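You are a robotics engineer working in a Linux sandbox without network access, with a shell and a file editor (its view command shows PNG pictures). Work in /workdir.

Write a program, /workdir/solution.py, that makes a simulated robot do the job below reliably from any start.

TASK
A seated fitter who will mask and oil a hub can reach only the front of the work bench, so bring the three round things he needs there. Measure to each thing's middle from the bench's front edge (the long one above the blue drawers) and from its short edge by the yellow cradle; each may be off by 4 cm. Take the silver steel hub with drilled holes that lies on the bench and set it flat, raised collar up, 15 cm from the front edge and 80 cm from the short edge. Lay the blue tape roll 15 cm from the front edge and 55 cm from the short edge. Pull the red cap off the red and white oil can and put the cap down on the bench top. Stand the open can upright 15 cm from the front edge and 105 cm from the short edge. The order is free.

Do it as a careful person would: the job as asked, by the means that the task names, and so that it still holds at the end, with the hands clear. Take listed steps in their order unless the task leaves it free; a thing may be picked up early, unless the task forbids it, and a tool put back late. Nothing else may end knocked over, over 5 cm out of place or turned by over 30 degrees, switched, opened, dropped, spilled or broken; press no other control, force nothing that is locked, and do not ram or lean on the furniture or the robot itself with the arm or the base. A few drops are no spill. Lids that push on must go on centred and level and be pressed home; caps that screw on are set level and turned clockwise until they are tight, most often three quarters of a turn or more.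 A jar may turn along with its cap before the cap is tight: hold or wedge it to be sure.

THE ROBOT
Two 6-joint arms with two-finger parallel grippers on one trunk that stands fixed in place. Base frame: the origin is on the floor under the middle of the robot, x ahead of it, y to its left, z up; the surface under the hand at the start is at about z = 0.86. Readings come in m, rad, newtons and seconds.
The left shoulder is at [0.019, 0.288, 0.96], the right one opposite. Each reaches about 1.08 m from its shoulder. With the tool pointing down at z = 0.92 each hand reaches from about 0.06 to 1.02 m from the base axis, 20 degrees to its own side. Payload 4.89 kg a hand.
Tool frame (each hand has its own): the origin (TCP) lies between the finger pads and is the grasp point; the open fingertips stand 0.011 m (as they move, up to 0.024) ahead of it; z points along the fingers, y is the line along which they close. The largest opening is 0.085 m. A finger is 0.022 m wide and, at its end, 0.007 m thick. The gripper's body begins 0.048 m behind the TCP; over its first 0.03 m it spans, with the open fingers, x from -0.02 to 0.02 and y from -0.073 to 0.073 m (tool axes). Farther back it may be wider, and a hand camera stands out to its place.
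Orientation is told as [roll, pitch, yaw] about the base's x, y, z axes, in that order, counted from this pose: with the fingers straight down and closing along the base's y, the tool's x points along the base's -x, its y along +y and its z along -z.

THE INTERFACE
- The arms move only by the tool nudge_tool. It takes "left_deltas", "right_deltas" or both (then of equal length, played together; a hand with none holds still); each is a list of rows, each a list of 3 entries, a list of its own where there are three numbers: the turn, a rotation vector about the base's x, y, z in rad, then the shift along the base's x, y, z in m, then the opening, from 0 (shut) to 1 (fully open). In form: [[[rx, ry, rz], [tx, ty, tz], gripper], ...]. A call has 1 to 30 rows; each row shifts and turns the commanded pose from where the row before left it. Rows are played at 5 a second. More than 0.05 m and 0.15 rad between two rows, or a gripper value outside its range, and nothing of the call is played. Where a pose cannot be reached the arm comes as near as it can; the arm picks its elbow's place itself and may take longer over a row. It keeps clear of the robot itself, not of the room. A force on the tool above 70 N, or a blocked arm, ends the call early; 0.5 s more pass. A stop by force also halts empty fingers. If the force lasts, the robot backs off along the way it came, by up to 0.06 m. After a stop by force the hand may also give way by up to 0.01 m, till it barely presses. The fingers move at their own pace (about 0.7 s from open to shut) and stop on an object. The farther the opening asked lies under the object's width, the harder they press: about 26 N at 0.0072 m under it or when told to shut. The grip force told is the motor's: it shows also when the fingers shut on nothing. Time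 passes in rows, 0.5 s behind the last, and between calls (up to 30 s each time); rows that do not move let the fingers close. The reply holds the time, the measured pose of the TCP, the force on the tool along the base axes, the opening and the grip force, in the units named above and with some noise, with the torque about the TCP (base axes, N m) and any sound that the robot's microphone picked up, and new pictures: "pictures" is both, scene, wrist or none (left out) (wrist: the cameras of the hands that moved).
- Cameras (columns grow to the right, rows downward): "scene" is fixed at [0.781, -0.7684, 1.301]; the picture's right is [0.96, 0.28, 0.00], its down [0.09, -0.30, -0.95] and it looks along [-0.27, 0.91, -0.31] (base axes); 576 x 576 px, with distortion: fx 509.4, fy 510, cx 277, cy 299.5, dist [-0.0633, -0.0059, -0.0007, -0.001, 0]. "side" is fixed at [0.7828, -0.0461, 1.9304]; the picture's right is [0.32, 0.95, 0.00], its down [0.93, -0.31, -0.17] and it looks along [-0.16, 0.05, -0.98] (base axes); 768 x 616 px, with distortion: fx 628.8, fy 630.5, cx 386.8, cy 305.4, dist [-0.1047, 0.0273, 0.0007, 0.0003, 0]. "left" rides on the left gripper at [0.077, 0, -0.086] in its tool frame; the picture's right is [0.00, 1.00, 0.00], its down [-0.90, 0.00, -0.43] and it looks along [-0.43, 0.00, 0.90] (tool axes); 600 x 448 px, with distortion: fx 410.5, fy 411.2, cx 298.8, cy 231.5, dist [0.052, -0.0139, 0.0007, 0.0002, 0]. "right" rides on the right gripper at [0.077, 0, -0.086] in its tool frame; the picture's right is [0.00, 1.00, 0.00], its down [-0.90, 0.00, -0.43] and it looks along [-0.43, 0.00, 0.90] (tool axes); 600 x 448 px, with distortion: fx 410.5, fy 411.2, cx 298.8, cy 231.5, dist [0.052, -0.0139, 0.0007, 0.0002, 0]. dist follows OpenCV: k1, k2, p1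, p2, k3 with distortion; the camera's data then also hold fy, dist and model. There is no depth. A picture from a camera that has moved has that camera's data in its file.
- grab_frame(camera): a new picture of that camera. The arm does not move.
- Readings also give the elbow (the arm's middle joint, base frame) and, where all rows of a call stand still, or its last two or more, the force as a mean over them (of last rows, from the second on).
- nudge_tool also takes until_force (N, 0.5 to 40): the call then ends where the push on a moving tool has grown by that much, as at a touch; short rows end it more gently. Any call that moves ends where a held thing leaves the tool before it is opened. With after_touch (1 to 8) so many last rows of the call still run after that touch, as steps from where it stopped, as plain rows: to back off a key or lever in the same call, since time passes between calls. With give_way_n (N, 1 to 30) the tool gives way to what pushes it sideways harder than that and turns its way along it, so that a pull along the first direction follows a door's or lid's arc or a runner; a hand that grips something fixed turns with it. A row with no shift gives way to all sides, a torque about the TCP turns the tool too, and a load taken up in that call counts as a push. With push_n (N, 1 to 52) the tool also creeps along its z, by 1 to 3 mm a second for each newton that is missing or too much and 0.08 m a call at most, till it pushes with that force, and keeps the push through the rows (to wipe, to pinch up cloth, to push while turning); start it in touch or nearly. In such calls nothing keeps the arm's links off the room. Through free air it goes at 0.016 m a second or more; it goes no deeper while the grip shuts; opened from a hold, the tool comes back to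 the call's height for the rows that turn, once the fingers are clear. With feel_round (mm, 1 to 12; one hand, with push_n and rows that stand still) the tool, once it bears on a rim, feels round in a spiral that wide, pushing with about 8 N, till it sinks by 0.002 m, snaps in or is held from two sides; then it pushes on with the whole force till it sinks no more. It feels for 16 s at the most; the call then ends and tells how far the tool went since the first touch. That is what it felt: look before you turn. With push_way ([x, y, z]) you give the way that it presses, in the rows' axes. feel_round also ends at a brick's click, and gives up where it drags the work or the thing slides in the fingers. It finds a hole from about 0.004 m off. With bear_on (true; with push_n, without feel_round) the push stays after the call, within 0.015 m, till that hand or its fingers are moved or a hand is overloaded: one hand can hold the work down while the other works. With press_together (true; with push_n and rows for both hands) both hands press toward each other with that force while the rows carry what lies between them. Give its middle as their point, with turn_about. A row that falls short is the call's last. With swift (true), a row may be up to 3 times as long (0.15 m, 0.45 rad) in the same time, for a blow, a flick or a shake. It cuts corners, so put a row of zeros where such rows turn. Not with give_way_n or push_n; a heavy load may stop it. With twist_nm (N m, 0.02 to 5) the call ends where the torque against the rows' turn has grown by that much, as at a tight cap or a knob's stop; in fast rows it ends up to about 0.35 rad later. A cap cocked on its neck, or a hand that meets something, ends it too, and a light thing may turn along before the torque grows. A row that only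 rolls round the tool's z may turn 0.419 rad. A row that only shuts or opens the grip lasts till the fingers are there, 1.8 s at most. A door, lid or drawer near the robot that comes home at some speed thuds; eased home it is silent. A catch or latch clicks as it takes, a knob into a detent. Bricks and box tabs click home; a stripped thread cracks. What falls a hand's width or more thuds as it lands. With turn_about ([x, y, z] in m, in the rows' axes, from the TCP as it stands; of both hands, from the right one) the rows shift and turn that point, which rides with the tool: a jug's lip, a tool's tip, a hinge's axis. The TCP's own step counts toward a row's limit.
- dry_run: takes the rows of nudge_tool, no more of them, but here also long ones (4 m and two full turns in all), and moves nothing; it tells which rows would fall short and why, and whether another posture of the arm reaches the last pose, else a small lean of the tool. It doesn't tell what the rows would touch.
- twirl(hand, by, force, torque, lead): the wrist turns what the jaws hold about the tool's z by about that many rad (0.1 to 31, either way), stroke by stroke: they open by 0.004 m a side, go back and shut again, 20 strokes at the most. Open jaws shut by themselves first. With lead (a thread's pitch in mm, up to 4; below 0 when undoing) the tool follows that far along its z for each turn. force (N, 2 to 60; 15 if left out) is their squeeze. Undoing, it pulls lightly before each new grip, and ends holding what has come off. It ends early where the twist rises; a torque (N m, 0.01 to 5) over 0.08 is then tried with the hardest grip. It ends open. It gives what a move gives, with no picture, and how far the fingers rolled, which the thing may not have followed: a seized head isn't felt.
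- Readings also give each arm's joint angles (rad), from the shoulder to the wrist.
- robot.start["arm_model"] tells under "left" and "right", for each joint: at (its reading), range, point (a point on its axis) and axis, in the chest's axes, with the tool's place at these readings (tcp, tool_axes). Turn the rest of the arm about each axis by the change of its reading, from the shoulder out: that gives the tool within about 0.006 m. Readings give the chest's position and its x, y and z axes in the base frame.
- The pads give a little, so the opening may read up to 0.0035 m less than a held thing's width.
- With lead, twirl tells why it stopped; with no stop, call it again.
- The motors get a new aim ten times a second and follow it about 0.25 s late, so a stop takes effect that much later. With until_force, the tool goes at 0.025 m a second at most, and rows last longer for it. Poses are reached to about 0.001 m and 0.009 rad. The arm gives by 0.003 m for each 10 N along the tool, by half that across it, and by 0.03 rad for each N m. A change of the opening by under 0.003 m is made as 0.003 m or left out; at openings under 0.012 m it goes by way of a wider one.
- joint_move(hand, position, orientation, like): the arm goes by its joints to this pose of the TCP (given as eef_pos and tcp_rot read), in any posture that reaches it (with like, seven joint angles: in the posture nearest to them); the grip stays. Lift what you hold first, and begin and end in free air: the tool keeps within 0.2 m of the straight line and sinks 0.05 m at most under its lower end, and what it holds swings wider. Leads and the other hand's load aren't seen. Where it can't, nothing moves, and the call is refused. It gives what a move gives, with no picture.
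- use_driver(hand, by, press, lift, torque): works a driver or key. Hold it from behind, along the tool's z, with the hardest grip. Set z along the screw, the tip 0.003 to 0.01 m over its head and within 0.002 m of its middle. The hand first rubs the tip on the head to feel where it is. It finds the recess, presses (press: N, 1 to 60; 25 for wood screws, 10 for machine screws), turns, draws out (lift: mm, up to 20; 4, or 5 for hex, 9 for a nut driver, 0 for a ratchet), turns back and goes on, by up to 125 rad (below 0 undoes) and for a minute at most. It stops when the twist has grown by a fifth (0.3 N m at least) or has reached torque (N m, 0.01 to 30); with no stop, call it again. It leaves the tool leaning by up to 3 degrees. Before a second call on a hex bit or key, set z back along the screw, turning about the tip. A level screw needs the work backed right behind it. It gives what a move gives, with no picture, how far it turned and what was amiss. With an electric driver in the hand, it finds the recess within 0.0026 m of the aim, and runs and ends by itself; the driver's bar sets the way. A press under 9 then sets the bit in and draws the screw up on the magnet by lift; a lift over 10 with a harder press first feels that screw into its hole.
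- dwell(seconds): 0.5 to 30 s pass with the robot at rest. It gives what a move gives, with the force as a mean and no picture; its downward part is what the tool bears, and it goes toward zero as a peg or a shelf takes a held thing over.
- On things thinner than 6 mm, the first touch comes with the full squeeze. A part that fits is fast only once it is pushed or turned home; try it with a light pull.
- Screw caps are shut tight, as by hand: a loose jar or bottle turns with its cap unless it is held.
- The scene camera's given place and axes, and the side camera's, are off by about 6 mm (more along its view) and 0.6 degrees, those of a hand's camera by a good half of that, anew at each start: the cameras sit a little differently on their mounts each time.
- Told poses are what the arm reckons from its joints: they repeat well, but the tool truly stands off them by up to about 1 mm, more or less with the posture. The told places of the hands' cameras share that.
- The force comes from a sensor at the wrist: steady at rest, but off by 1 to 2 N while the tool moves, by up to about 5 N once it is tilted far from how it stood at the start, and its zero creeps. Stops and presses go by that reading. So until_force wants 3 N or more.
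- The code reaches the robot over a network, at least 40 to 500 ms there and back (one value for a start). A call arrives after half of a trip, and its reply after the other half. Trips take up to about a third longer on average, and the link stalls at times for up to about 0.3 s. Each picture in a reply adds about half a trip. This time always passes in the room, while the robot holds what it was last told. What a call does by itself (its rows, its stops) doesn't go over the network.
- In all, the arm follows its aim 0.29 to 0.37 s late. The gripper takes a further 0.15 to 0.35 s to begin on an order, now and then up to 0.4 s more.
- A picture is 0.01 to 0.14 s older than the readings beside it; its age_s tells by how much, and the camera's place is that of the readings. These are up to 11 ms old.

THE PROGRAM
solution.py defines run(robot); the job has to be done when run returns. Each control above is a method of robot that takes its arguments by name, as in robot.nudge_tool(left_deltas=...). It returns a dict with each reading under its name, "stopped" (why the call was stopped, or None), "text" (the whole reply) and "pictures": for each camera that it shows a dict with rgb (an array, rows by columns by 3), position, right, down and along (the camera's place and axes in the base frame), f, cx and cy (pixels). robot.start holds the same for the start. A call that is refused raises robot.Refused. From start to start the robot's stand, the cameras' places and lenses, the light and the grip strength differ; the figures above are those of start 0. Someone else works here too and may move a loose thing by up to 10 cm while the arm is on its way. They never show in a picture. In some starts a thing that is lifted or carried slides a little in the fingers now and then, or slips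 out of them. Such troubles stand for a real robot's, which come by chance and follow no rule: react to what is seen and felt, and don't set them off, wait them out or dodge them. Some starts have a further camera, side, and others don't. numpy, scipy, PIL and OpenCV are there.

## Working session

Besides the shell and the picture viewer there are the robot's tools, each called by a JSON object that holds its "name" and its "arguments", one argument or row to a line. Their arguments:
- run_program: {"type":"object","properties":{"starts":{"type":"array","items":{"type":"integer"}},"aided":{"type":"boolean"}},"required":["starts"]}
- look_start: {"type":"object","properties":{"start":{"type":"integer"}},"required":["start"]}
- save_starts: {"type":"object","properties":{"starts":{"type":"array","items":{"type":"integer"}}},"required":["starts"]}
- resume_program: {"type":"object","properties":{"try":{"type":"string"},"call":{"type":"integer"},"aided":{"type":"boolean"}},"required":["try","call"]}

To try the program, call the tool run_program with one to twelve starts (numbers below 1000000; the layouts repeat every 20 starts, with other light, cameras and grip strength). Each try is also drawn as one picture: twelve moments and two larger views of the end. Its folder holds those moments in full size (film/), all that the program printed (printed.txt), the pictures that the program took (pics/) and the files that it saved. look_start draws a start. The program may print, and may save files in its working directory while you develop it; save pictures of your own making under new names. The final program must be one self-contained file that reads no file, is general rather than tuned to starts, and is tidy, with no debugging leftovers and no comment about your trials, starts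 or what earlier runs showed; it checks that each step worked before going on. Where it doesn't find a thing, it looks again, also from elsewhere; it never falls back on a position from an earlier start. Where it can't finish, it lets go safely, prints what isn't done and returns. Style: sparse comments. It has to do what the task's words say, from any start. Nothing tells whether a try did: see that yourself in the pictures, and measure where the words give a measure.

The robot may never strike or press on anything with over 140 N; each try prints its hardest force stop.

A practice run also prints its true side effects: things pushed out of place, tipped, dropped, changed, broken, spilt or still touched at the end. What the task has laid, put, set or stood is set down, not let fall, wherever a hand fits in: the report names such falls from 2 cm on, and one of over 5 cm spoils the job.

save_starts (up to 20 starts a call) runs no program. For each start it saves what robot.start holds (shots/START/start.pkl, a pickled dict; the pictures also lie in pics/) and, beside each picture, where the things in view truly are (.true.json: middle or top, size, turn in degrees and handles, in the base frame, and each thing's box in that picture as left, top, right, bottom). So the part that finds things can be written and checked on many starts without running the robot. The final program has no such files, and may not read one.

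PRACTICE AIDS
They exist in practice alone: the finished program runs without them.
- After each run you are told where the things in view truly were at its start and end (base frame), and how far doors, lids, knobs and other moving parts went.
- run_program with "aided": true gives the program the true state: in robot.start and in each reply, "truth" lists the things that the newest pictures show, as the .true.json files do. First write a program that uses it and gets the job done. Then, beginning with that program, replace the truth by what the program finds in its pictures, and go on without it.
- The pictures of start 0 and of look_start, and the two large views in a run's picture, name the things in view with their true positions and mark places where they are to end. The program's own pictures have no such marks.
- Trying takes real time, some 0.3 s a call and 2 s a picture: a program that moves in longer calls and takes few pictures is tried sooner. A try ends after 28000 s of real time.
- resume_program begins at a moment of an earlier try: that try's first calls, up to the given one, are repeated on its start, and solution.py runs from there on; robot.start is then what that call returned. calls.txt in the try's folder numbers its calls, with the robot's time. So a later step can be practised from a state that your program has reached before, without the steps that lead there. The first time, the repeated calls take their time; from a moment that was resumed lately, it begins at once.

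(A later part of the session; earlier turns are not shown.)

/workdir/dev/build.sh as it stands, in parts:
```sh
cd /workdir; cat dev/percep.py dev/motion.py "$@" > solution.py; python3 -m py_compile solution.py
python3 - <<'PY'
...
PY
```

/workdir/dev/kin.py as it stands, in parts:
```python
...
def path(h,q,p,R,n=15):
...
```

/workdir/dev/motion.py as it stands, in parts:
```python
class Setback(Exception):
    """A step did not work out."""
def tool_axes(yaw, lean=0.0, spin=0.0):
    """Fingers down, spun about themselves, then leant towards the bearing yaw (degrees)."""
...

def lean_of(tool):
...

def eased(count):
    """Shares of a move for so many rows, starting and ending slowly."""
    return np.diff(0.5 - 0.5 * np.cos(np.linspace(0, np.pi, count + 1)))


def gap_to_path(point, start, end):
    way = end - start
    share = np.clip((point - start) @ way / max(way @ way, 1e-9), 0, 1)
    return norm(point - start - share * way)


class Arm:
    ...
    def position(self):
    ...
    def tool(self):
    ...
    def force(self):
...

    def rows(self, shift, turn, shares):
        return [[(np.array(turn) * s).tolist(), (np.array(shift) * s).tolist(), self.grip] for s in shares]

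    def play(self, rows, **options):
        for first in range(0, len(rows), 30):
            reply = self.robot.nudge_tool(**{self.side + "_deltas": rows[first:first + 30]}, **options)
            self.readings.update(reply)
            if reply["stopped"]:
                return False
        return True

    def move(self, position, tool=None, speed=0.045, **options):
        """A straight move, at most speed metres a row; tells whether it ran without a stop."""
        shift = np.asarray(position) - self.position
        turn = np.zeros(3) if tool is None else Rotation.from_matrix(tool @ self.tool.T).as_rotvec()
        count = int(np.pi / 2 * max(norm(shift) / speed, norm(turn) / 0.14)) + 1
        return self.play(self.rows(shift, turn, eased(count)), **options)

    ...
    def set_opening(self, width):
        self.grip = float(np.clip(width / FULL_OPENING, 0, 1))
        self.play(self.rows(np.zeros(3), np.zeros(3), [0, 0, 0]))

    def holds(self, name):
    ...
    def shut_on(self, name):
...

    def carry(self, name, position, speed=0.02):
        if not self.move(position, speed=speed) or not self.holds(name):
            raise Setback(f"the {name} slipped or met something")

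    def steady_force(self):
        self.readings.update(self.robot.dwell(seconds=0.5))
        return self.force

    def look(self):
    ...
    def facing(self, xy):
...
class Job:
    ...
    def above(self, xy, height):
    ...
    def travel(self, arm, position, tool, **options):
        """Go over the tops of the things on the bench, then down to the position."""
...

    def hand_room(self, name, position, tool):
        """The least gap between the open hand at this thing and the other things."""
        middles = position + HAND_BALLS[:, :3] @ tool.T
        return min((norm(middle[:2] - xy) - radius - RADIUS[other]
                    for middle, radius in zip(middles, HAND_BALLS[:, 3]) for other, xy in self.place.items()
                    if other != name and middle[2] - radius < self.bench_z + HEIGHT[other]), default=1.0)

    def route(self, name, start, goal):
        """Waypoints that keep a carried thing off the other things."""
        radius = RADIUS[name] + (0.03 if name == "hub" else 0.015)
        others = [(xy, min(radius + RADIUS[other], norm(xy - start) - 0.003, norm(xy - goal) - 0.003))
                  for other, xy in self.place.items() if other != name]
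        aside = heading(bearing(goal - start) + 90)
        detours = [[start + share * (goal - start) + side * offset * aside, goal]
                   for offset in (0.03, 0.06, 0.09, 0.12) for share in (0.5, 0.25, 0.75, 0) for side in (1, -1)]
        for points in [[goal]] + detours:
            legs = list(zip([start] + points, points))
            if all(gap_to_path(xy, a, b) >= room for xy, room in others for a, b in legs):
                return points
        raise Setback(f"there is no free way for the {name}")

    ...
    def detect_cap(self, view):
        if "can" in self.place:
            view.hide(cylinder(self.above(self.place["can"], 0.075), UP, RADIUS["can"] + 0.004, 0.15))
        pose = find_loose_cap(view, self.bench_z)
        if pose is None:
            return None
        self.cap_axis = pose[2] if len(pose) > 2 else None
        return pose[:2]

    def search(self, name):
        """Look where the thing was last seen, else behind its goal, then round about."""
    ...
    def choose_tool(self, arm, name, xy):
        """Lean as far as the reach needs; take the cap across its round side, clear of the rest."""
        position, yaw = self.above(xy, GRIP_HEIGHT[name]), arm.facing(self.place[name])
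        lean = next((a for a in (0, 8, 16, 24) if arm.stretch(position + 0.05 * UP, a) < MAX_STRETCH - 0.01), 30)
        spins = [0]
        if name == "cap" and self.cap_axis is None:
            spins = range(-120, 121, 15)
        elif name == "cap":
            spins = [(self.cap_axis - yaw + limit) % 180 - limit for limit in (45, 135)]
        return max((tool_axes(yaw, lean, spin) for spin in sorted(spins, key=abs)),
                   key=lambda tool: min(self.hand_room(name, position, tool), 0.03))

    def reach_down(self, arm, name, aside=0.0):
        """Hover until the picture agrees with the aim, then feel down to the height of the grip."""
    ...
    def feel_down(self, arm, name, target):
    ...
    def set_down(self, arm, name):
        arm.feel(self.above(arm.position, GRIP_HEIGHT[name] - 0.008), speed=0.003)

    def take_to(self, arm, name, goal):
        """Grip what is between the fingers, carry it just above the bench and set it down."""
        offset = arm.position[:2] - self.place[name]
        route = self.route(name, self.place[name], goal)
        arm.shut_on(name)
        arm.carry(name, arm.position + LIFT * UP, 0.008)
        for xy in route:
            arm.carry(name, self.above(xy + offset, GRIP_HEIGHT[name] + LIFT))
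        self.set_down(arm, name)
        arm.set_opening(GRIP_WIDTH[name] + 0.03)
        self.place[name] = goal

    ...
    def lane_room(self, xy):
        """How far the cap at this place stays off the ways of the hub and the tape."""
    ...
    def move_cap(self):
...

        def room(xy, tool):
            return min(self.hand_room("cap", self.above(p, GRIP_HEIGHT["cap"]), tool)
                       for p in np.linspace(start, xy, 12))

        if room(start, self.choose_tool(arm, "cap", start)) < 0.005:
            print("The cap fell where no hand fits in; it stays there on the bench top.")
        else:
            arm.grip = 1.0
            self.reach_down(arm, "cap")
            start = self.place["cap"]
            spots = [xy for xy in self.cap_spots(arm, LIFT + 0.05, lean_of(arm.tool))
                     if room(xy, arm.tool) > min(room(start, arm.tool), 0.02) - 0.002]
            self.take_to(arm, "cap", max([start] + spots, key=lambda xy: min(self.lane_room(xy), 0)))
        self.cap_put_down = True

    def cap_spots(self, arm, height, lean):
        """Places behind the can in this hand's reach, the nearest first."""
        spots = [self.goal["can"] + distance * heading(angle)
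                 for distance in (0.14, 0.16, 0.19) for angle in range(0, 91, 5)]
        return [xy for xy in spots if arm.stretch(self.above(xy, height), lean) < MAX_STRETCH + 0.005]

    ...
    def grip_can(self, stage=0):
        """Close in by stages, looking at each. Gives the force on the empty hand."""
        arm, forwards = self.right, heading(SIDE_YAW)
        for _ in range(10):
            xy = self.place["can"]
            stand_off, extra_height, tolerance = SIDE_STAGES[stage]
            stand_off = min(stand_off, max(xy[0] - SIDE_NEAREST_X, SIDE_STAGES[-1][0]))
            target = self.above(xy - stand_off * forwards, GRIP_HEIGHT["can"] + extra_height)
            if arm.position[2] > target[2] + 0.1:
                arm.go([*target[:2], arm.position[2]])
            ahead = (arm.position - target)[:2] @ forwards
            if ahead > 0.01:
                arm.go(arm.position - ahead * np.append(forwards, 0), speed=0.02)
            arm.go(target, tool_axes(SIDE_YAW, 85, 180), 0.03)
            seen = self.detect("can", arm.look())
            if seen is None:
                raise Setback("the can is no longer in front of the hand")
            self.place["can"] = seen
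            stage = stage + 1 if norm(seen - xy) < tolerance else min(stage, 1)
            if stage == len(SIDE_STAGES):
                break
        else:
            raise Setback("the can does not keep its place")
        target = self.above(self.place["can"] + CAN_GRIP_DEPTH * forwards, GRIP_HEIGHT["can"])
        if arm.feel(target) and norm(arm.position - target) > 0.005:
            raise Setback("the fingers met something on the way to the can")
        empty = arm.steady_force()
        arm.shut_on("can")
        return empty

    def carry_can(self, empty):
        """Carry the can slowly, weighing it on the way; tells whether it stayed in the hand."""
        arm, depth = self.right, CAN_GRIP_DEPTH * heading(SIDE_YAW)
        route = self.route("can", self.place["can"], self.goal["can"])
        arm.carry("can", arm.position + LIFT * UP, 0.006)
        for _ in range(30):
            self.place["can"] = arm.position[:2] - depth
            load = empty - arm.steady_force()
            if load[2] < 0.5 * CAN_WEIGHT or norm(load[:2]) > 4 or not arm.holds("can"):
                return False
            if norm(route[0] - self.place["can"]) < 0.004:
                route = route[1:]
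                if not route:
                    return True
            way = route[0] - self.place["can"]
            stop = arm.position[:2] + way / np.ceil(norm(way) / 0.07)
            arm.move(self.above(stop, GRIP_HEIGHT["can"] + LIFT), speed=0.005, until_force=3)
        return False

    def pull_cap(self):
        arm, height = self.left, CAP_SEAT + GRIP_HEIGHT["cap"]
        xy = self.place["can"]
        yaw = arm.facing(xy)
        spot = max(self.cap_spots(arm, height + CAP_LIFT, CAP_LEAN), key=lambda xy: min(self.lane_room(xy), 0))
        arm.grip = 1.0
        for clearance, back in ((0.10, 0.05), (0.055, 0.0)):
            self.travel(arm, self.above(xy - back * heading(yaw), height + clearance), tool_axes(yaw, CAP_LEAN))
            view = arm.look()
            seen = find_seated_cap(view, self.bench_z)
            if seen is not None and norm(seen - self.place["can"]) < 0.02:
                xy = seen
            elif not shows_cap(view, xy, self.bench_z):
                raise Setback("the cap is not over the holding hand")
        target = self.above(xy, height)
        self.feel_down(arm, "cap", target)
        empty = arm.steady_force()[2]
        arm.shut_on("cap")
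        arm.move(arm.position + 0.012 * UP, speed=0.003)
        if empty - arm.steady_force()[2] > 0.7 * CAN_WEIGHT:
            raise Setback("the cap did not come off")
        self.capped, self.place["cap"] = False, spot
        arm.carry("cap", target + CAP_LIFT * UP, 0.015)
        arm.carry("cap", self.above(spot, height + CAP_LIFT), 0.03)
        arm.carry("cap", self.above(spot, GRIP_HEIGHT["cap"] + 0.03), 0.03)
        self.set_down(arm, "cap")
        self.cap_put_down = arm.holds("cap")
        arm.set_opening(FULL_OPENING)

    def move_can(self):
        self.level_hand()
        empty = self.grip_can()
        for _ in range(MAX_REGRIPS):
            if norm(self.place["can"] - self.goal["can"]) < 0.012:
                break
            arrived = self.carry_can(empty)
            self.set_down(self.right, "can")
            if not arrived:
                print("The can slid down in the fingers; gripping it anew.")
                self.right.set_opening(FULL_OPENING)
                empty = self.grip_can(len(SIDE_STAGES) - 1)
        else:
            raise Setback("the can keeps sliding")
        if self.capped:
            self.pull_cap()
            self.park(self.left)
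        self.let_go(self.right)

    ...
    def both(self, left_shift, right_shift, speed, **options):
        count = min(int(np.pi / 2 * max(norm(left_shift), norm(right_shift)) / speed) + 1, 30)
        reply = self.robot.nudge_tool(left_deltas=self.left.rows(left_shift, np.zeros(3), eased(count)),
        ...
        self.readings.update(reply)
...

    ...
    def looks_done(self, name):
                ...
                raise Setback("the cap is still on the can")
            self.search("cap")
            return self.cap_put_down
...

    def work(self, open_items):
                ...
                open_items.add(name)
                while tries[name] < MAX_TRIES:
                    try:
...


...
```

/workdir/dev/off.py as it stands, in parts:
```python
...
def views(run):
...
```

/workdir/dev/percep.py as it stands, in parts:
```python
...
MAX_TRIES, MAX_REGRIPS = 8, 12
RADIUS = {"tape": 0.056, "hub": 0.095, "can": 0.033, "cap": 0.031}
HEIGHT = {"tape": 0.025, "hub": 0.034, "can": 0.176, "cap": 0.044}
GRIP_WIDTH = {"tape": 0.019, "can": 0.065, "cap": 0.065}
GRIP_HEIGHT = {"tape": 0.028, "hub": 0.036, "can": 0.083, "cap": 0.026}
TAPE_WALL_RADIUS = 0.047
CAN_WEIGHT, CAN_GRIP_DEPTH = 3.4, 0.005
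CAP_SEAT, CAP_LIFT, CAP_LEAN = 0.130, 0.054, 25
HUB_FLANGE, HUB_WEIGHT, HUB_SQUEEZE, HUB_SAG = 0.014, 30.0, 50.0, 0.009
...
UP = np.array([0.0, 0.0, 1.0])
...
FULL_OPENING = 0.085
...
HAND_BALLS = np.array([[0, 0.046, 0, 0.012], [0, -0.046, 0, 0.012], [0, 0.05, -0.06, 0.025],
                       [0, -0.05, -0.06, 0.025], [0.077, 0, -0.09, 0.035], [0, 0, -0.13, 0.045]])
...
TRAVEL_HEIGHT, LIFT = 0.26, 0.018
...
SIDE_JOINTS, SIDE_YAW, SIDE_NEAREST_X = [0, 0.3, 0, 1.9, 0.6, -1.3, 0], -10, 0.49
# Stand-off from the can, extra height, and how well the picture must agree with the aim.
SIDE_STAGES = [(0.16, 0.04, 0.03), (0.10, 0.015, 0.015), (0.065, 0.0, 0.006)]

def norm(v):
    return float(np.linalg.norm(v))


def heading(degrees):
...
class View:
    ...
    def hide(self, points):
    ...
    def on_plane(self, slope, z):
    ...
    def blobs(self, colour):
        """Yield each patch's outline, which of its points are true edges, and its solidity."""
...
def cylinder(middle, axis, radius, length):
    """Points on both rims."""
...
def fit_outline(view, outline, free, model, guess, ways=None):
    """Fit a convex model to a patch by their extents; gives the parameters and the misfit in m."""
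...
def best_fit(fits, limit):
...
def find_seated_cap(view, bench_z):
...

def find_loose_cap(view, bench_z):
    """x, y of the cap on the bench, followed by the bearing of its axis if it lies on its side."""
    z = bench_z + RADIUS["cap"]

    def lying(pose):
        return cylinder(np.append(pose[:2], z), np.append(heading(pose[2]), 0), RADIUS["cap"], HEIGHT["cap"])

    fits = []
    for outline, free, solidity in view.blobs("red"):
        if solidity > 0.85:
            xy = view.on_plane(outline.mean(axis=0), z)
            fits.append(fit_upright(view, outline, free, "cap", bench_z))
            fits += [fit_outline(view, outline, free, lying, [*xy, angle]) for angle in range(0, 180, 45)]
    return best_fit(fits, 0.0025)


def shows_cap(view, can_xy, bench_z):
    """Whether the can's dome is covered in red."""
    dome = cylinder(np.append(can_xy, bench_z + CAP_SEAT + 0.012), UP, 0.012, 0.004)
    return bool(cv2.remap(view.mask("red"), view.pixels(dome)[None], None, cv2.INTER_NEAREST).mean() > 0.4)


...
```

{"name": "run_program", "arguments": {
  "starts": [5,7,9,10,12,17,18,19],
  "aided": true
}}

```text
start 5: the program ran to its end; ended at 326 s after 156 calls; force stops 0; side effects: none; picture: runs/010_start5/film.png
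truly, at the start (base frame, m): drilled steel hub middle [0.82, 0.01, 0.877], turned -90.0 degrees; work bench top [0.84, -0.3, 0.86], turned -90.0 degrees; masking tape middle [0.88, 0.27, 0.872], turned -90.0 degrees; penetrating oil can middle [0.83, -0.23, 0.941], turned -90.0 degrees; lid middle [0.83, -0.23, 1.013], turned -90.0 degrees
truly, at the end (base frame, m): drilled steel hub middle [0.568, -0.032, 0.877], turned -90.0 degrees; work bench top [0.84, -0.3, 0.86], turned -90.0 degrees; masking tape middle [0.88, 0.27, 0.872], turned -90.0 degrees; penetrating oil can middle [0.565, -0.282, 0.941], turned -90.0 degrees; lid middle [0.707, -0.26, 0.883], turned -85.0 degrees
truly, parts that move: left bench drawer slides from 0 (shut) to 340 (open) mm: 0 at the start, 0 to 0 on the way, 0 at the end; small spray bottle trigger turns from 0 (shut) to 20 (open) degrees: -0 at the start, -0 to -0 on the way, -0 at the end; right bench drawer slides from 0 (shut) to 340 (open) mm: 0 at the start, 0 to 0 on the way, 0 at the end
INJECT 0 [0.008 0.    0.042]
Setback: injected drop
All done.

start 7: the program ran to its end; ended at 237 s after 114 calls; force stops 0; side effects: none; picture: runs/010_start7/film.png
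truly, at the start (base frame, m): drilled steel hub middle [0.82, -0.04, 0.877], turned -90.0 degrees; work bench top [0.84, -0.35, 0.86], turned -90.0 degrees; masking tape middle [0.88, 0.22, 0.872], turned -90.0 degrees; penetrating oil can middle [0.83, -0.28, 0.941], turned -90.0 degrees; lid middle [0.83, -0.28, 1.013], turned -90.0 degrees
truly, at the end (base frame, m): drilled steel hub middle [0.569, -0.085, 0.877], turned -90.0 degrees; work bench top [0.84, -0.35, 0.86], turned -90.0 degrees; masking tape middle [0.88, 0.22, 0.872], turned -90.0 degrees; penetrating oil can middle [0.568, -0.335, 0.941], turned -90.0 degrees; lid middle [0.544, -0.262, 0.883], turned -111.0 degrees
truly, parts that move: left bench drawer slides from 0 (shut) to 340 (open) mm: 0 at the start, 0 to 0 on the way, 0 at the end; small spray bottle trigger turns from 0 (shut) to 20 (open) degrees: -0 at the start, -0 to -0 on the way, -0 at the end
INJECT 1 [ 0.042  0.047 -0.   ]
Setback: injected drop
The cap fell where no hand fits in; it stays there on the bench top.
All done.

start 9: the program ran to its end; ended at 424 s after 205 calls; force stops 0; side effects: none; picture: runs/010_start9/film.png
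truly, at the start (base frame, m): drilled steel hub middle [0.82, 0.06, 0.877], turned -90.0 degrees; work bench top [0.84, -0.25, 0.86], turned -90.0 degrees; masking tape middle [0.88, 0.32, 0.872], turned -90.0 degrees; penetrating oil can middle [0.83, -0.18, 0.941], turned -90.0 degrees; lid middle [0.83, -0.18, 1.013], turned -90.0 degrees; left bench drawer middle [0.591, 0.25, 0.731], slid to 0.0 (shut 0.0, open 0.34)
truly, at the end (base frame, m): drilled steel hub middle [0.567, 0.014, 0.877], turned -90.0 degrees; work bench top [0.84, -0.25, 0.86], turned -90.0 degrees; masking tape middle [0.88, 0.32, 0.872], turned -90.0 degrees; penetrating oil can middle [0.566, -0.236, 0.941], turned -90.0 degrees; lid middle [0.588, -0.231, 1.013], turned -72.0 degrees
truly, parts that move: left bench drawer slides from 0 (shut) to 340 (open) mm: 0 at the start, 0 to 0 on the way, 0 at the end; small spray bottle trigger turns from 0 (shut) to 20 (open) degrees: -0 at the start, -0 to -0 on the way, -0 at the end; right bench drawer slides from 0 (shut) to 340 (open) mm: 0 at the start, 0 to 0 on the way, 0 at the end
INJECT 1 [ 0.022  0.001 -0.   ]
Setback: injected drop
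Setback: the can is no longer in front of the hand
Setback: the can is no longer in front of the hand
Setback: the can is no longer in front of the hand
Setback: the can is no longer in front of the hand
Setback: the can is no longer in front of the hand
Setback: the can is no longer in front of the hand
Setback: the can is no longer in front of the hand
Setback: the cap is still on the can
Setback: the cap is still on the can
Setback: the cap is still on the can
Setback: the cap is still on the can
Setback: the cap is still on the can
Setback: the cap is still on the can
Setback: the cap is still on the can
Setback: the cap is still on the can
Not done: can, cap

start 10: the program ran to its end; ended at 310 s after 142 calls; force stops 0; side effects: none; picture: runs/010_start10/film.png
truly, at the start (base frame, m): drilled steel hub middle [0.82, -0.04, 0.877], turned -90.0 degrees; work bench top [0.84, -0.35, 0.86], turned -90.0 degrees; masking tape middle [0.88, 0.22, 0.872], turned -90.0 degrees; penetrating oil can middle [0.83, -0.28, 0.941], turned -90.0 degrees; lid middle [0.83, -0.28, 1.013], turned -90.0 degrees
truly, at the end (base frame, m): drilled steel hub middle [0.571, -0.084, 0.877], turned -90.0 degrees; work bench top [0.84, -0.35, 0.86], turned -90.0 degrees; masking tape middle [0.88, 0.22, 0.872], turned -90.0 degrees; penetrating oil can middle [0.582, -0.332, 0.941], turned -91.0 degrees
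truly, parts that move: left bench drawer slides from 0 (shut) to 340 (open) mm: 0 at the start, 0 to 0 on the way, 0 at the end; right bench drawer slides from 0 (shut) to 340 (open) mm: 0 at the start, 0 to 0 on the way, 0 at the end; small spray bottle trigger turns from 0 (shut) to 20 (open) degrees: -0 at the start, -0 to -0 on the way, -0 at the end
The can slid down in the fingers; gripping it anew.
The can slid down in the fingers; gripping it anew.
INJECT 1 [0.011 0.027 0.   ]
Setback: injected drop
All done.

start 12: the program ran to its end; ended at 318 s after 131 calls; force stops 0; side effects: none; picture: runs/010_start12/film.png
truly, at the start (base frame, m): drilled steel hub middle [0.82, 0.06, 0.877], turned -90.0 degrees; work bench top [0.84, -0.25, 0.86], turned -90.0 degrees; masking tape middle [0.88, 0.32, 0.872], turned -90.0 degrees; penetrating oil can middle [0.83, -0.18, 0.941], turned -90.0 degrees; lid middle [0.83, -0.18, 1.013], turned -90.0 degrees
truly, at the end (base frame, m): drilled steel hub middle [0.571, 0.018, 0.877], turned -90.0 degrees; work bench top [0.84, -0.25, 0.86], turned -90.0 degrees; masking tape middle [0.88, 0.32, 0.872], turned -90.0 degrees; penetrating oil can middle [0.571, -0.232, 0.941], turned -90.0 degrees
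truly, parts that move: left bench drawer slides from 0 (shut) to 340 (open) mm: 0 at the start, 0 to 0 on the way, 0 at the end; right bench drawer slides from 0 (shut) to 340 (open) mm: 0 at the start, 0 to 0 on the way, 0 at the end; small spray bottle trigger turns from 0 (shut) to 20 (open) degrees: -0 at the start, -0 to -0 on the way, -0 at the end; feeder index button slides from 0 (shut) to 4 (open) mm: -0 at the start, -0 to -0 on the way, -0 at the end; mark button slides from 0 (shut) to 4 (open) mm: -0 at the start, -0 to -0 on the way, -0 at the end
INJECT 1 [ 0.038 -0.005  0.   ]
Setback: injected drop
All done.

start 17: the program ran to its end; ended at 570 s after 288 calls; force stops 0; side effects: none; picture: runs/010_start17/film.png
truly, at the start (base frame, m): drilled steel hub middle [0.82, 0.01, 0.877], turned -90.0 degrees; work bench top [0.84, -0.3, 0.86], turned -90.0 degrees; masking tape middle [0.88, 0.27, 0.872], turned -90.0 degrees; penetrating oil can middle [0.83, -0.23, 0.941], turned -90.0 degrees; lid middle [0.83, -0.23, 1.013], turned -90.0 degrees
truly, at the end (base frame, m): drilled steel hub middle [0.568, -0.036, 0.877], turned -90.0 degrees; work bench top [0.84, -0.3, 0.86], turned -90.0 degrees; masking tape middle [0.88, 0.27, 0.872], turned -90.0 degrees; penetrating oil can middle [0.569, -0.288, 0.941], turned -91.0 degrees; lid middle [0.59, -0.28, 1.013], turned -91.0 degrees
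truly, parts that move: left bench drawer slides from 0 (shut) to 340 (open) mm: 0 at the start, 0 to 0 on the way, 0 at the end; small spray bottle trigger turns from 0 (shut) to 20 (open) degrees: -0 at the start, -0 to -0 on the way, -0 at the end; right bench drawer slides from 0 (shut) to 340 (open) mm: 0 at the start, 0 to 0 on the way, 0 at the end
INJECT 1 [ 0.018  0.007 -0.   ]
Setback: injected drop
Setback: the fingers met something above the cap
Setback: the fingers met something above the cap
Setback: the can is no longer in front of the hand
Setback: the fingers met something above the cap
Setback: the fingers met something above the cap
Setback: the can is no longer in front of the hand
Setback: the fingers met something above the cap
Setback: the cap is still on the can
Setback: the cap is still on the can
Setback: the cap is still on the can
Setback: the cap is still on the can
Setback: the cap is still on the can
Setback: the cap is still on the can
Setback: the cap is still on the can
Setback: the cap is still on the can
Not done: can, cap

start 18: the program ran to its end; ended at 525 s after 251 calls; force stops 0; side effects: none; picture: runs/010_start18/film.png
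truly, at the start (base frame, m): drilled steel hub middle [0.82, 0.01, 0.877], turned -90.0 degrees; work bench top [0.84, -0.3, 0.86], turned -90.0 degrees; masking tape middle [0.88, 0.27, 0.872], turned -90.0 degrees; penetrating oil can middle [0.83, -0.23, 0.941], turned -90.0 degrees; lid middle [0.83, -0.23, 1.013], turned -90.0 degrees
truly, at the end (base frame, m): drilled steel hub middle [0.82, 0.01, 0.877], turned -90.0 degrees; work bench top [0.84, -0.3, 0.86], turned -90.0 degrees; masking tape middle [0.88, 0.27, 0.872], turned -90.0 degrees; penetrating oil can middle [0.569, -0.286, 0.941], turned -90.0 degrees
truly, parts that move: left bench drawer slides from 0 (shut) to 340 (open) mm: 0 at the start, 0 to 0 on the way, 0 at the end; right bench drawer slides from 0 (shut) to 340 (open) mm: 0 at the start, 0 to 0 on the way, 0 at the end; small spray bottle trigger turns from 0 (shut) to 20 (open) degrees: -0 at the start, -0 to -0 on the way, -0 at the end
INJECT 1 [ 0.034  0.06  -0.   ]
Setback: injected drop
The cap fell where no hand fits in; it stays there on the bench top.
Setback: the fingers met something beside the hub
Setback: the fingers met something beside the hub
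Setback: the fingers met something beside the hub
Setback: the fingers met something beside the hub
Setback: the fingers met something beside the hub
Setback: the fingers met something beside the hub
Setback: the fingers met something beside the hub
Setback: the fingers met something beside the hub
Not done: hub

start 19: the program ran to its end; ended at 652 s after 348 calls; force stops 0; side effects: lubricant/cap is still touched; picture: runs/010_start19/film.png
truly, at the start (base frame, m): drilled steel hub middle [0.82, 0.01, 0.877], turned -90.0 degrees; work bench top [0.84, -0.3, 0.86], turned -90.0 degrees; masking tape middle [0.88, 0.27, 0.872], turned -90.0 degrees; penetrating oil can middle [0.83, -0.23, 0.941], turned -90.0 degrees; lid middle [0.83, -0.23, 1.013], turned -90.0 degrees
truly, at the end (base frame, m): drilled steel hub middle [0.571, -0.037, 0.877], turned -90.0 degrees; work bench top [0.84, -0.3, 0.86], turned -90.0 degrees; masking tape middle [0.88, 0.27, 0.872], turned -90.0 degrees; penetrating oil can middle [0.568, -0.286, 0.941], turned -91.0 degrees
truly, parts that move: left bench drawer slides from 0 (shut) to 340 (open) mm: 0 at the start, 0 to 0 on the way, 0 at the end; small spray bottle trigger turns from 0 (shut) to 20 (open) degrees: -0 at the start, -0 to -0 on the way, -0 at the end; feeder index button slides from 0 (shut) to 4 (open) mm: -0 at the start, -0 to -0 on the way, -0 at the end; mark button slides from 0 (shut) to 4 (open) mm: -0 at the start, -0 to -0 on the way, -0 at the end; reset button slides from 0 (shut) to 4 (open) mm: -0 at the start, -0 to -0 on the way, -0 at the end; main switch turns from 0 (shut) to 90 (open) degrees: 90 at the start, 90 to 90 on the way, 90 at the end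; fixture clamp switch turns from 0 (shut) to 90 (open) degrees: 0 at the start, 0 to 0 on the way, 0 at the end; pallet switch turns from 0 (shut) to 90 (open) degrees: 0 at the start, 0 to 0 on the way, 0 at the end
INJECT 1 [0.028 0.013 0.   ]
Setback: injected drop
Setback: the cap was not found
Setback: the cap was not found
Setback: the cap was not found
Setback: the cap was not found
Setback: the cap was not found
Setback: the cap was not found
Setback: the cap was not found
Setback: the cap was not found
Not done: cap
```

```bash
cd /workdir && for s in 7 10 12 18 19; do echo "== $s"; awk '/heard: pop/{p=1} p&&/TRUE (lid|pen)|loose_cap/{print substr(last,1,40) $0} /^[0-9]/{last=$0}' runs/010_start$s/log.txt | uniq -f3 | head -16 | cut -c1-120; done
```

```text
== 7
52 112.4 steady_force<pull_cap<move_can    TRUE lid [0.566, -0.335, 1.066] -90.0 0
53 114.2 carry<c<pull_cap  l [0.5645 -0.   TRUE lid [0.608, -0.289, 1.067] -90.0 0
54 115.8 c<pull_cap<move_can  l [0.6066    TRUE lid [0.544, -0.262, 0.883] -111.0 0
71 149.5 look<search<looks_done right        find_loose_cap [ 0.5428 -0.2627]
73 151.8 look<search<looks_done right        find_loose_cap [ 0.5406 -0.2634]
111 230.4 look<search<looks_done right        find_loose_cap [ 0.5408 -0.2632]
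== 10
68 144.4 steady_force<pull_cap<move_can    TRUE lid [0.582, -0.332, 1.066] -91.0 0
69 146.2 carry<c<pull_cap  l [0.5811 -0.   TRUE lid [0.593, -0.305, 1.066] -91.0 0
70 147.4 c<pull_cap<move_can  l [0.5916    TRUE lid [0.574, -0.222, 0.883] 127.0 179
87 182.5 look<search<looks_done right        find_loose_cap [ 0.5737 -0.222 ]
90 194.1 look<reach_down<move_cap right       find_loose_cap [ 0.5741 -0.2231]
92 201.0 set_opening<shut_on<take_to  r    TRUE lid [0.574, -0.223, 0.9] 134.0 180
93 203.5 carry<c<take_to  r [0.5739 -0.2   TRUE lid [0.728, -0.225, 0.899] 134.0 180
94 206.9 carry<c<take_to  r [0.7281 -0.2   TRUE lid [0.728, -0.225, 0.883] 134.0 180
101 219.8 look<search<looks_done right        find_loose_cap [ 0.729  -0.2245]
139 301.6 look<search<looks_done right        find_loose_cap [ 0.729  -0.2246]
== 12
54 131.4 steady_force<pull_cap<move_can    TRUE lid [0.571, -0.231, 1.067] -90.0 0
55 133.5 carry<c<pull_cap  l [0.5702 -0.   TRUE lid [0.609, -0.236, 1.067] -90.0 0
56 134.9 c<pull_cap<move_can  l [0.6076    TRUE lid [0.825, -0.323, 0.883] -98.0 0
73 173.8 look<search<looks_done right        find_loose_cap [ 0.8234 -0.3237]
76 185.4 look<reach_down<move_cap right       find_loose_cap [ 0.8227 -0.3227]
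78 193.3 set_opening<shut_on<take_to  r    TRUE lid [0.826, -0.322, 0.9] -98.0 0
79 195.1 carry<c<take_to  r [0.8231 -0.3   TRUE lid [0.825, -0.324, 0.898] -98.0 0
80 196.4 carry<c<take_to  r [0.8226 -0.3   TRUE lid [0.825, -0.324, 0.883] -98.0 0
87 210.1 look<search<looks_done right        find_loose_cap [ 0.8237 -0.3248]
127 305.6 look<search<looks_done right        find_loose_cap [ 0.8235 -0.3251]
== 18
52 106.2 steady_force<pull_cap<move_can    TRUE lid [0.569, -0.286, 1.066] -91.0 0
53 107.9 carry<c<pull_cap  l [0.5682 -0.   TRUE lid [0.603, -0.226, 1.067] -91.0 0
54 109.4 c<pull_cap<move_can  l [0.6022    TRUE lid [0.788, -0.086, 0.894] -104.0 24
71 142.4 look<search<looks_done right        find_loose_cap None
75 146.8 look<search<looks_done right        find_loose_cap [ 0.7918 -0.0825 21.799 ]
77 149.9 look<search<looks_done right        find_loose_cap None
80 156.5 look<search<looks_done left        find_loose_cap None
83 162.8 look<search<looks_done right        find_loose_cap None
90 172.7 look<search<looks_done left        find_loose_cap None
93 176.9 look<search<looks_done right        find_loose_cap [ 0.7921 -0.0825 22.0048]
234 495.9 look<search<looks_done right        find_loose_cap None
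237 502.4 look<search<looks_done left        find_loose_cap None
240 508.8 look<search<looks_done right        find_loose_cap None
247 518.6 look<search<looks_done left        find_loose_cap None
250 522.8 look<search<looks_done right        find_loose_cap [ 0.7871 -0.0801 22.6985]
== 19
52 107.4 steady_force<pull_cap<move_can    TRUE lid [0.568, -0.286, 1.067] -91.0 0
53 109.2 carry<c<pull_cap  l [0.5662 -0.   TRUE lid [0.596, -0.274, 1.067] -91.0 0
54 110.3 c<pull_cap<move_can  l [0.5943    TRUE lid [0.571, -0.094, 0.893] 160.0 90
71 143.3 look<search<looks_done right        find_loose_cap None
82 158.1 look<search<looks_done left        find_loose_cap None
85 164.7 look<search<looks_done right        find_loose_cap None
88 171.5 look<search<looks_done left        find_loose_cap None
91 178.5 look<search<looks_done right        find_loose_cap None
94 184.0 look<search<looks_done left        find_loose_cap None
97 190.0 look<search<looks_done right        find_loose_cap None
112 212.2 look<search<looks_done left        find_loose_cap None
115 218.5 look<search<looks_done right        find_loose_cap None
118 225.3 look<search<looks_done left        find_loose_cap None
121 233.2 look<search<looks_done right        find_loose_cap None
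124 239.0 look<search<looks_done left        find_loose_cap None
127 244.3 look<search<looks_done right        find_loose_cap None
```

View /workdir/runs/010_start19/film.png

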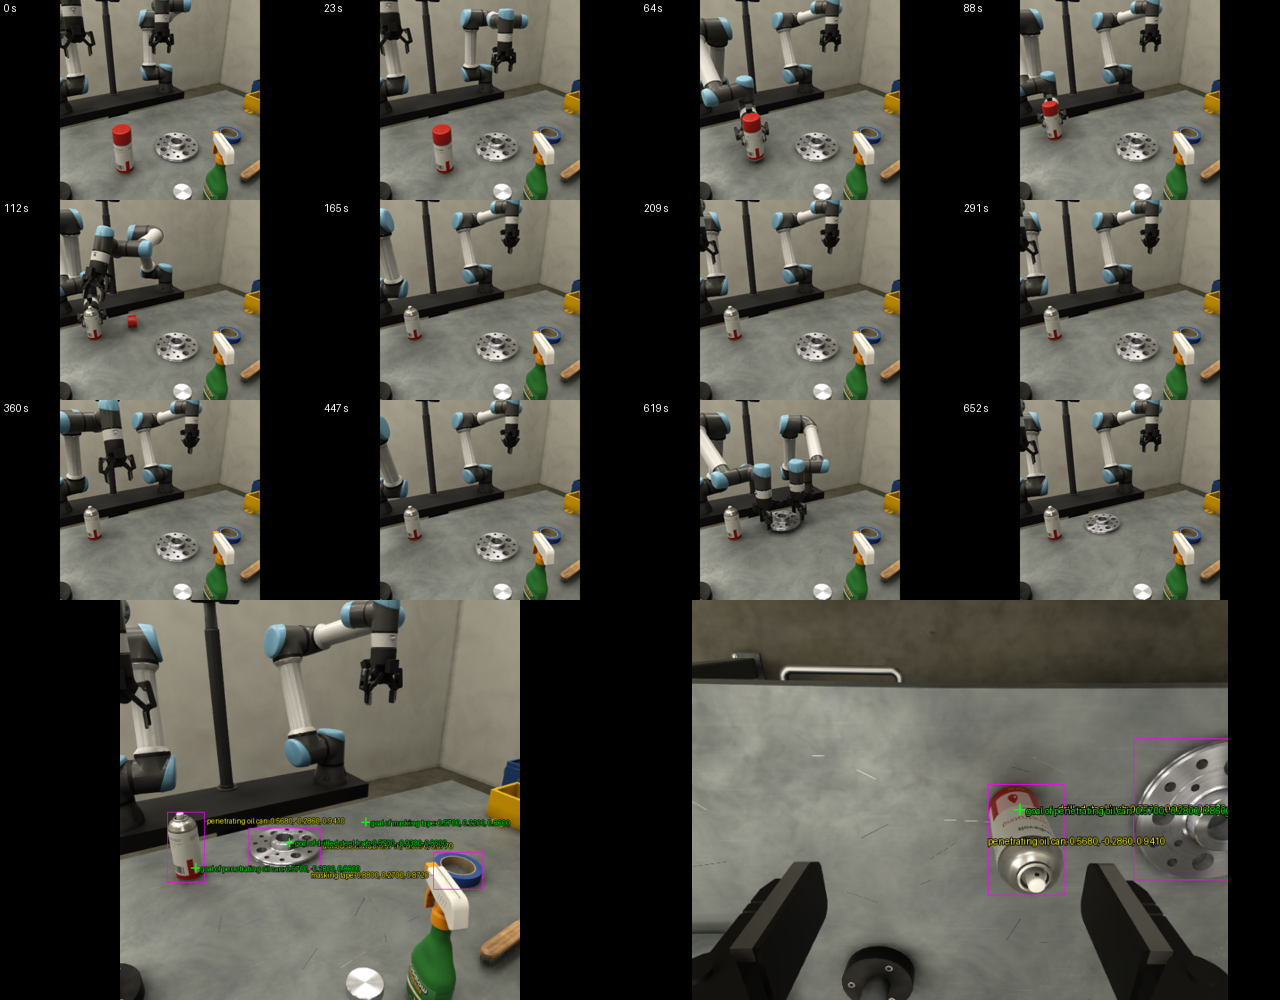

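```bash
cd /workdir && cat > dev/ed.py <<'E'
def rep(s,a,b):
    assert s.count(a)==1,(s.count(a),a)
    return s.replace(a,b)
def between(s,a,b,new):
    i=s.index(a); j=s.index(b,i)
    return s[:i]+new+s[j:]
E
python3 - <<'E'
exec(open('dev/ed.py').read())
p=open('dev/percep.py').read()
p=rep(p,'HEIGHT = {"tape": 0.025, "hub": 0.034, "can": 0.176, "cap": 0.044}','HEIGHT = {"tape": 0.025, "can": 0.162, "cap": 0.044}')
p=rep(p,'"can": 0.083, "cap": 0.026}','"can": 0.083, "cap": 0.033}')
p=rep(p,'CAP_SEAT, CAP_LIFT, CAP_LEAN = 0.130, 0.054, 25','CAP_SEAT, CAP_PULL_HEIGHT, CAP_LIFT, CAP_LEAN = 0.130, 0.156, 0.054, 25')
p=between(p,'# Stand-off from the can, extra','\n\n\ndef norm','''# Stand-offs from the can, and how well the picture there must agree with the aim.
SIDE_STAGES = [(0.16, 0.03), (0.10, 0.015), (0.065, 0.006)]''')
p=between(p,'def find_loose_cap','def shows_cap','''def find_loose_cap(view, bench_z):
    """x, y, bearing and tilt of the cap, which may stand, lean on something or lie on its side."""
    def model(x, y, turn, tilt):
        upwards, sideways = heading(tilt)
        z = bench_z + RADIUS["cap"] * sideways + HEIGHT["cap"] / 2 * upwards
        axis = np.append(sideways * heading(turn), upwards)
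        return cylinder(np.array([x, y, z]), axis, RADIUS["cap"], HEIGHT["cap"])

    guesses = [(0, 0)] + [(a, 25) for a in range(45, 360, 90)] + [(a, 90) for a in range(20, 180, 45)]
    fits = []
    for outline, free, solidity in view.blobs("red"):
        xy = view.on_plane(outline.mean(axis=0), bench_z + RADIUS["cap"])
        for turn, tilt in guesses if solidity > 0.85 else []:
            pose, misfit = fit_outline(view, outline, free, lambda p: model(*p, tilt), [*xy, turn])
            fits.append((np.append(pose, tilt), misfit))
    return best_fit(fits, 0.0025)


''')
open('dev/percep.py','w').write(p)

m=open('dev/motion.py').read()
m=between(m,'    def carry(self, name','    def steady_force','''    def carry(self, name, *waypoints, speed=0.02):
        shifts = np.diff([self.position, *waypoints], axis=0)
        rows = [row for shift in shifts for row in self.rows(shift, eased(norm(shift) / speed))]
        if not self.play(rows) or not self.holds(name):
            raise Setback(f"the {name} slipped or met something")

''')
m=between(m,'def eased(count):','def gap_to_path','''def eased(length):
    """Shares of a move that is so many full rows long, starting and ending slowly."""
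    return np.diff(0.5 - 0.5 * np.cos(np.linspace(0, np.pi, int(np.pi / 2 * length) + 2)))


''')
m=rep(m,'def rows(self, shift, turn, shares):','def rows(self, shift, shares, turn=(0, 0, 0)):')
m=rep(m,'''        count = int(np.pi / 2 * max(norm(shift) / speed, norm(turn) / 0.14)) + 1
        return self.play(self.rows(shift, turn, eased(count)), **options)''','''        shares = eased(max(norm(shift) / speed, norm(turn) / 0.14))
        return self.play(self.rows(shift, shares, turn), **options)''')
m=rep(m,'self.rows(np.zeros(3), np.zeros(3), [0, 0, 0])','self.rows(np.zeros(3), np.zeros(3))')
m=between(m,'        count = min(int(np.pi / 2 * max(norm(left_shift)','        self.readings.update(reply)\n        return not','''        shares = eased(min(max(norm(left_shift), norm(right_shift)) / speed, 19))
        reply = self.robot.nudge_tool(left_deltas=self.left.rows(left_shift, shares),
                                      right_deltas=self.right.rows(right_shift, shares), **options)
''')
m=between(m,'    def hand_room(self','    def route(self','''    def hand_room(self, position, tool):
        """The least gap between the open hand and the standing can."""
        middles = position + HAND_BALLS[:, :3] @ tool.T
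        gaps = [norm(middle[:2] - self.place.get("can", self.goal["can"])) - radius - RADIUS["can"]
                for middle, radius in zip(middles, HAND_BALLS[:, 3])
                if middle[2] - radius < self.bench_z + HEIGHT["can"]]
        return min(gaps)

''')
m=rep(m,'self.cap_axis = pose[2] if len(pose) > 2 else None','self.cap_axis = pose[2] if pose[3] > 45 else None')
m=rep(m,'self.hand_room(name, position, tool)','self.hand_room(position, tool)')
m=rep(m,'GRIP_HEIGHT[name] - 0.008), speed','GRIP_HEIGHT[name] - 0.012), speed')
m=rep(m,'''        arm.carry(name, arm.position + LIFT * UP, 0.008)
        for xy in route:
            arm.carry(name, self.above(xy + offset, GRIP_HEIGHT[name] + LIFT))
''','''        arm.carry(name, arm.position + LIFT * UP, speed=0.008)
        arm.carry(name, *(self.above(xy + offset, GRIP_HEIGHT[name] + LIFT) for xy in route))
''')
m=between(m,'''        def room(xy, tool):''','    def cap_spots','''        def room(xy, tool):
            return min(self.hand_room(self.above(p, GRIP_HEIGHT["cap"]), tool) for p in np.linspace(start, xy, 12))

        cleared_strip = self.goal["can"] + [0.1, 0], self.goal["tape"] + [0.1, 0]
        if gap_to_path(start, *cleared_strip) > 0.2 or room(start, self.choose_tool(arm, "cap", start)) < 0.005:
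            print("The cap fell where no hand fits in safely; it stays there on the bench top.")
        else:
            arm.grip = 1.0
            self.reach_down(arm, "cap")
            start = self.place["cap"]
            spots = [xy for xy in self.cap_spots(arm, GRIP_HEIGHT["cap"] + LIFT, lean_of(arm.tool))
                     if room(xy, arm.tool) > min(room(start, arm.tool), 0.02) - 0.002]
            self.take_to(arm, "cap", max([start] + spots, key=lambda xy: min(self.lane_room(xy), 0)))
        self.cap_put_down = True

''')
m=between(m,'''            stand_off, extra_height, tolerance =''','''            if arm.position[2] > target[2] + 0.1:''','''            stand_off, tolerance = SIDE_STAGES[stage]
            extra = max(min(stand_off, xy[0] - SIDE_NEAREST_X) - nearest, 0)
            target = self.above(xy - (nearest + extra) * forwards, GRIP_HEIGHT["can"] + 0.42 * extra)
''')
m=rep(m,'''        arm, forwards = self.right, heading(SIDE_YAW)
''','''        arm, forwards, nearest = self.right, heading(SIDE_YAW), SIDE_STAGES[-1][0]
''')
m=rep(m,'arm.carry("can", arm.position + LIFT * UP, 0.006)','arm.carry("can", arm.position + LIFT * UP, speed=0.006)')
m=between(m,'    def pull_cap(self):','    def move_can','''    def pull_cap(self):
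        arm, xy, lifted = self.left, self.place["can"], CAP_PULL_HEIGHT + CAP_LIFT
        yaw = arm.facing(xy)
        spot = max(self.cap_spots(arm, lifted, CAP_LEAN), key=lambda xy: min(self.lane_room(xy), 0))
        arm.grip = 1.0
        for height, back in ((TRAVEL_HEIGHT, 0.05), (lifted, 0.0)):
            self.travel(arm, self.above(xy - back * heading(yaw), height), tool_axes(yaw, CAP_LEAN))
            view = arm.look()
            seen = find_seated_cap(view, self.bench_z)
            if seen is not None and norm(seen - self.place["can"]) < RADIUS["can"]:
                xy = seen
            elif not shows_cap(view, xy, self.bench_z):
                raise Setback("the cap is not over the holding hand")
        self.feel_down(arm, "cap", self.above(xy, CAP_PULL_HEIGHT))
        empty = arm.steady_force()[2]
        arm.shut_on("cap")
        arm.move(arm.position + 0.012 * UP, speed=0.003)
        if empty - arm.force[2] > 0.8 * CAN_WEIGHT:
            raise Setback("the cap did not come off")
        self.capped, self.place["cap"] = False, spot
        arm.carry("cap", self.above(xy, lifted), self.above(spot, lifted),
                  self.above(spot, GRIP_HEIGHT["cap"] + LIFT), speed=0.025)
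        self.set_down(arm, "cap")
        self.cap_put_down = arm.holds("cap")
        arm.set_opening(FULL_OPENING)

''')
m=rep(m,'''            if self.capped:
                raise Setback("the cap is still on the can")
            self.search("cap")''','''            self.search("cap")''')
m=rep(m,'while tries[name] < MAX_TRIES:','while tries[name] < MAX_TRIES and not (name == "cap" and self.capped):')
open('dev/motion.py','w').write(m)
E
cat > dev/fault_cap.py <<'E'


# ---- fault injection: the cap is dropped somewhere on its way ----
_run2=run
def run(robot):
    rng=np.random.default_rng(int(abs(sum(robot.start['left_eef_pos']))*1e5))
    st={'n':0}; stage=rng.choice([0,1,1,1,1,1]); carry=Arm.carry; frac=rng.uniform(.1,.5); side=rng.uniform(-.6,.9)
    def c(self,name,*w,speed=.02):
        if name=='cap' and not st['n']:
            st['n']=1
            d=Rotation.from_rotvec([0,0,side]).apply(w[1]-w[0])*frac
            print('INJECT',stage,d.round(3))
            if stage: carry(self,name,w[0],w[0]+d,speed=speed)
            else:
                q=w[1]+[-.05,.12,0]; carry(self,name,w[0],q); self.move(q+[0,0,-.11],tool_axes(self.facing(q),-35))
            self.set_opening(.085); self.set_opening(0)
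            raise Setback('injected drop')
        return carry(self,name,*w,speed=speed)
    Arm.carry=c
    ld=Job.looks_done
    Job.looks_done=lambda s,n: True if n in('tape',) else ld(s,n)
    _run2(robot)
E
sh dev/build.sh dev/logwrap.py dev/fault_cap.py
cat > /tmp/a.py <<'E'
import sys,time; sys.path.insert(0,'dev')
from off import *
import percep
bf=percep.best_fit
def b2(fits,lim):
    global last; last=min(fits,key=lambda f:f[1]) if fits else None; return bf(fits,lim)
percep.best_fit=b2
for run,can in (('runs/010_start19',(.568,-.286)),('runs/010_start18',(.569,-.286))):
    n=0
    for f,v in views(run):
        if int(f.split('/')[-1][:3])<88: continue
        n+=1
        if n>13: break
        v.hide(cylinder(np.array([*can,.935]),UP,.037,.15)); t=time.time()
        r=find_loose_cap(v,.86)
        if last and last[1]<.008: print(f[5:],r is not None,last[0].round(3),round(last[1]*1000,1),'%.2fs'%(time.time()-t))
E
python3 /tmp/a.py
```

```text
undefined set() unused {'_'}
010_start18/pics/094_right.png True [ 7.86000e-01 -8.50000e-02  2.47678e+02  2.50000e+01] 1.3 0.06s
010_start18/pics/096_right.png True [ 7.89000e-01 -8.50000e-02  2.57105e+02  2.50000e+01] 1.3 0.06s
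010_start18/pics/098_right.png True [ 7.85000e-01 -8.50000e-02  2.44315e+02  2.50000e+01] 0.5 0.06s
010_start18/pics/102_left.png True [ 7.86000e-01 -8.70000e-02  2.45291e+02  2.50000e+01] 1.6 0.06s
010_start18/pics/106_right.png True [ 7.88000e-01 -8.50000e-02  2.50621e+02  2.50000e+01] 1.2 0.05s
010_start18/pics/108_right.png True [ 7.86000e-01 -8.50000e-02  2.51328e+02  2.50000e+01] 0.8 0.05s
010_start18/pics/110_right.png True [ 7.87000e-01 -8.50000e-02  2.51407e+02  2.50000e+01] 1.0 0.04s
010_start18/pics/114_left.png False [ 7.8200e-01 -8.4000e-02  9.7564e+01  9.0000e+01] 2.9 0.10s
010_start18/pics/117_right.png True [ 7.8900e-01 -8.5000e-02  2.5775e+02  2.5000e+01] 1.0 0.08s
010_start18/pics/121_left.png True [ 7.85000e-01 -8.70000e-02  2.42207e+02  2.50000e+01] 1.3 0.07s
```

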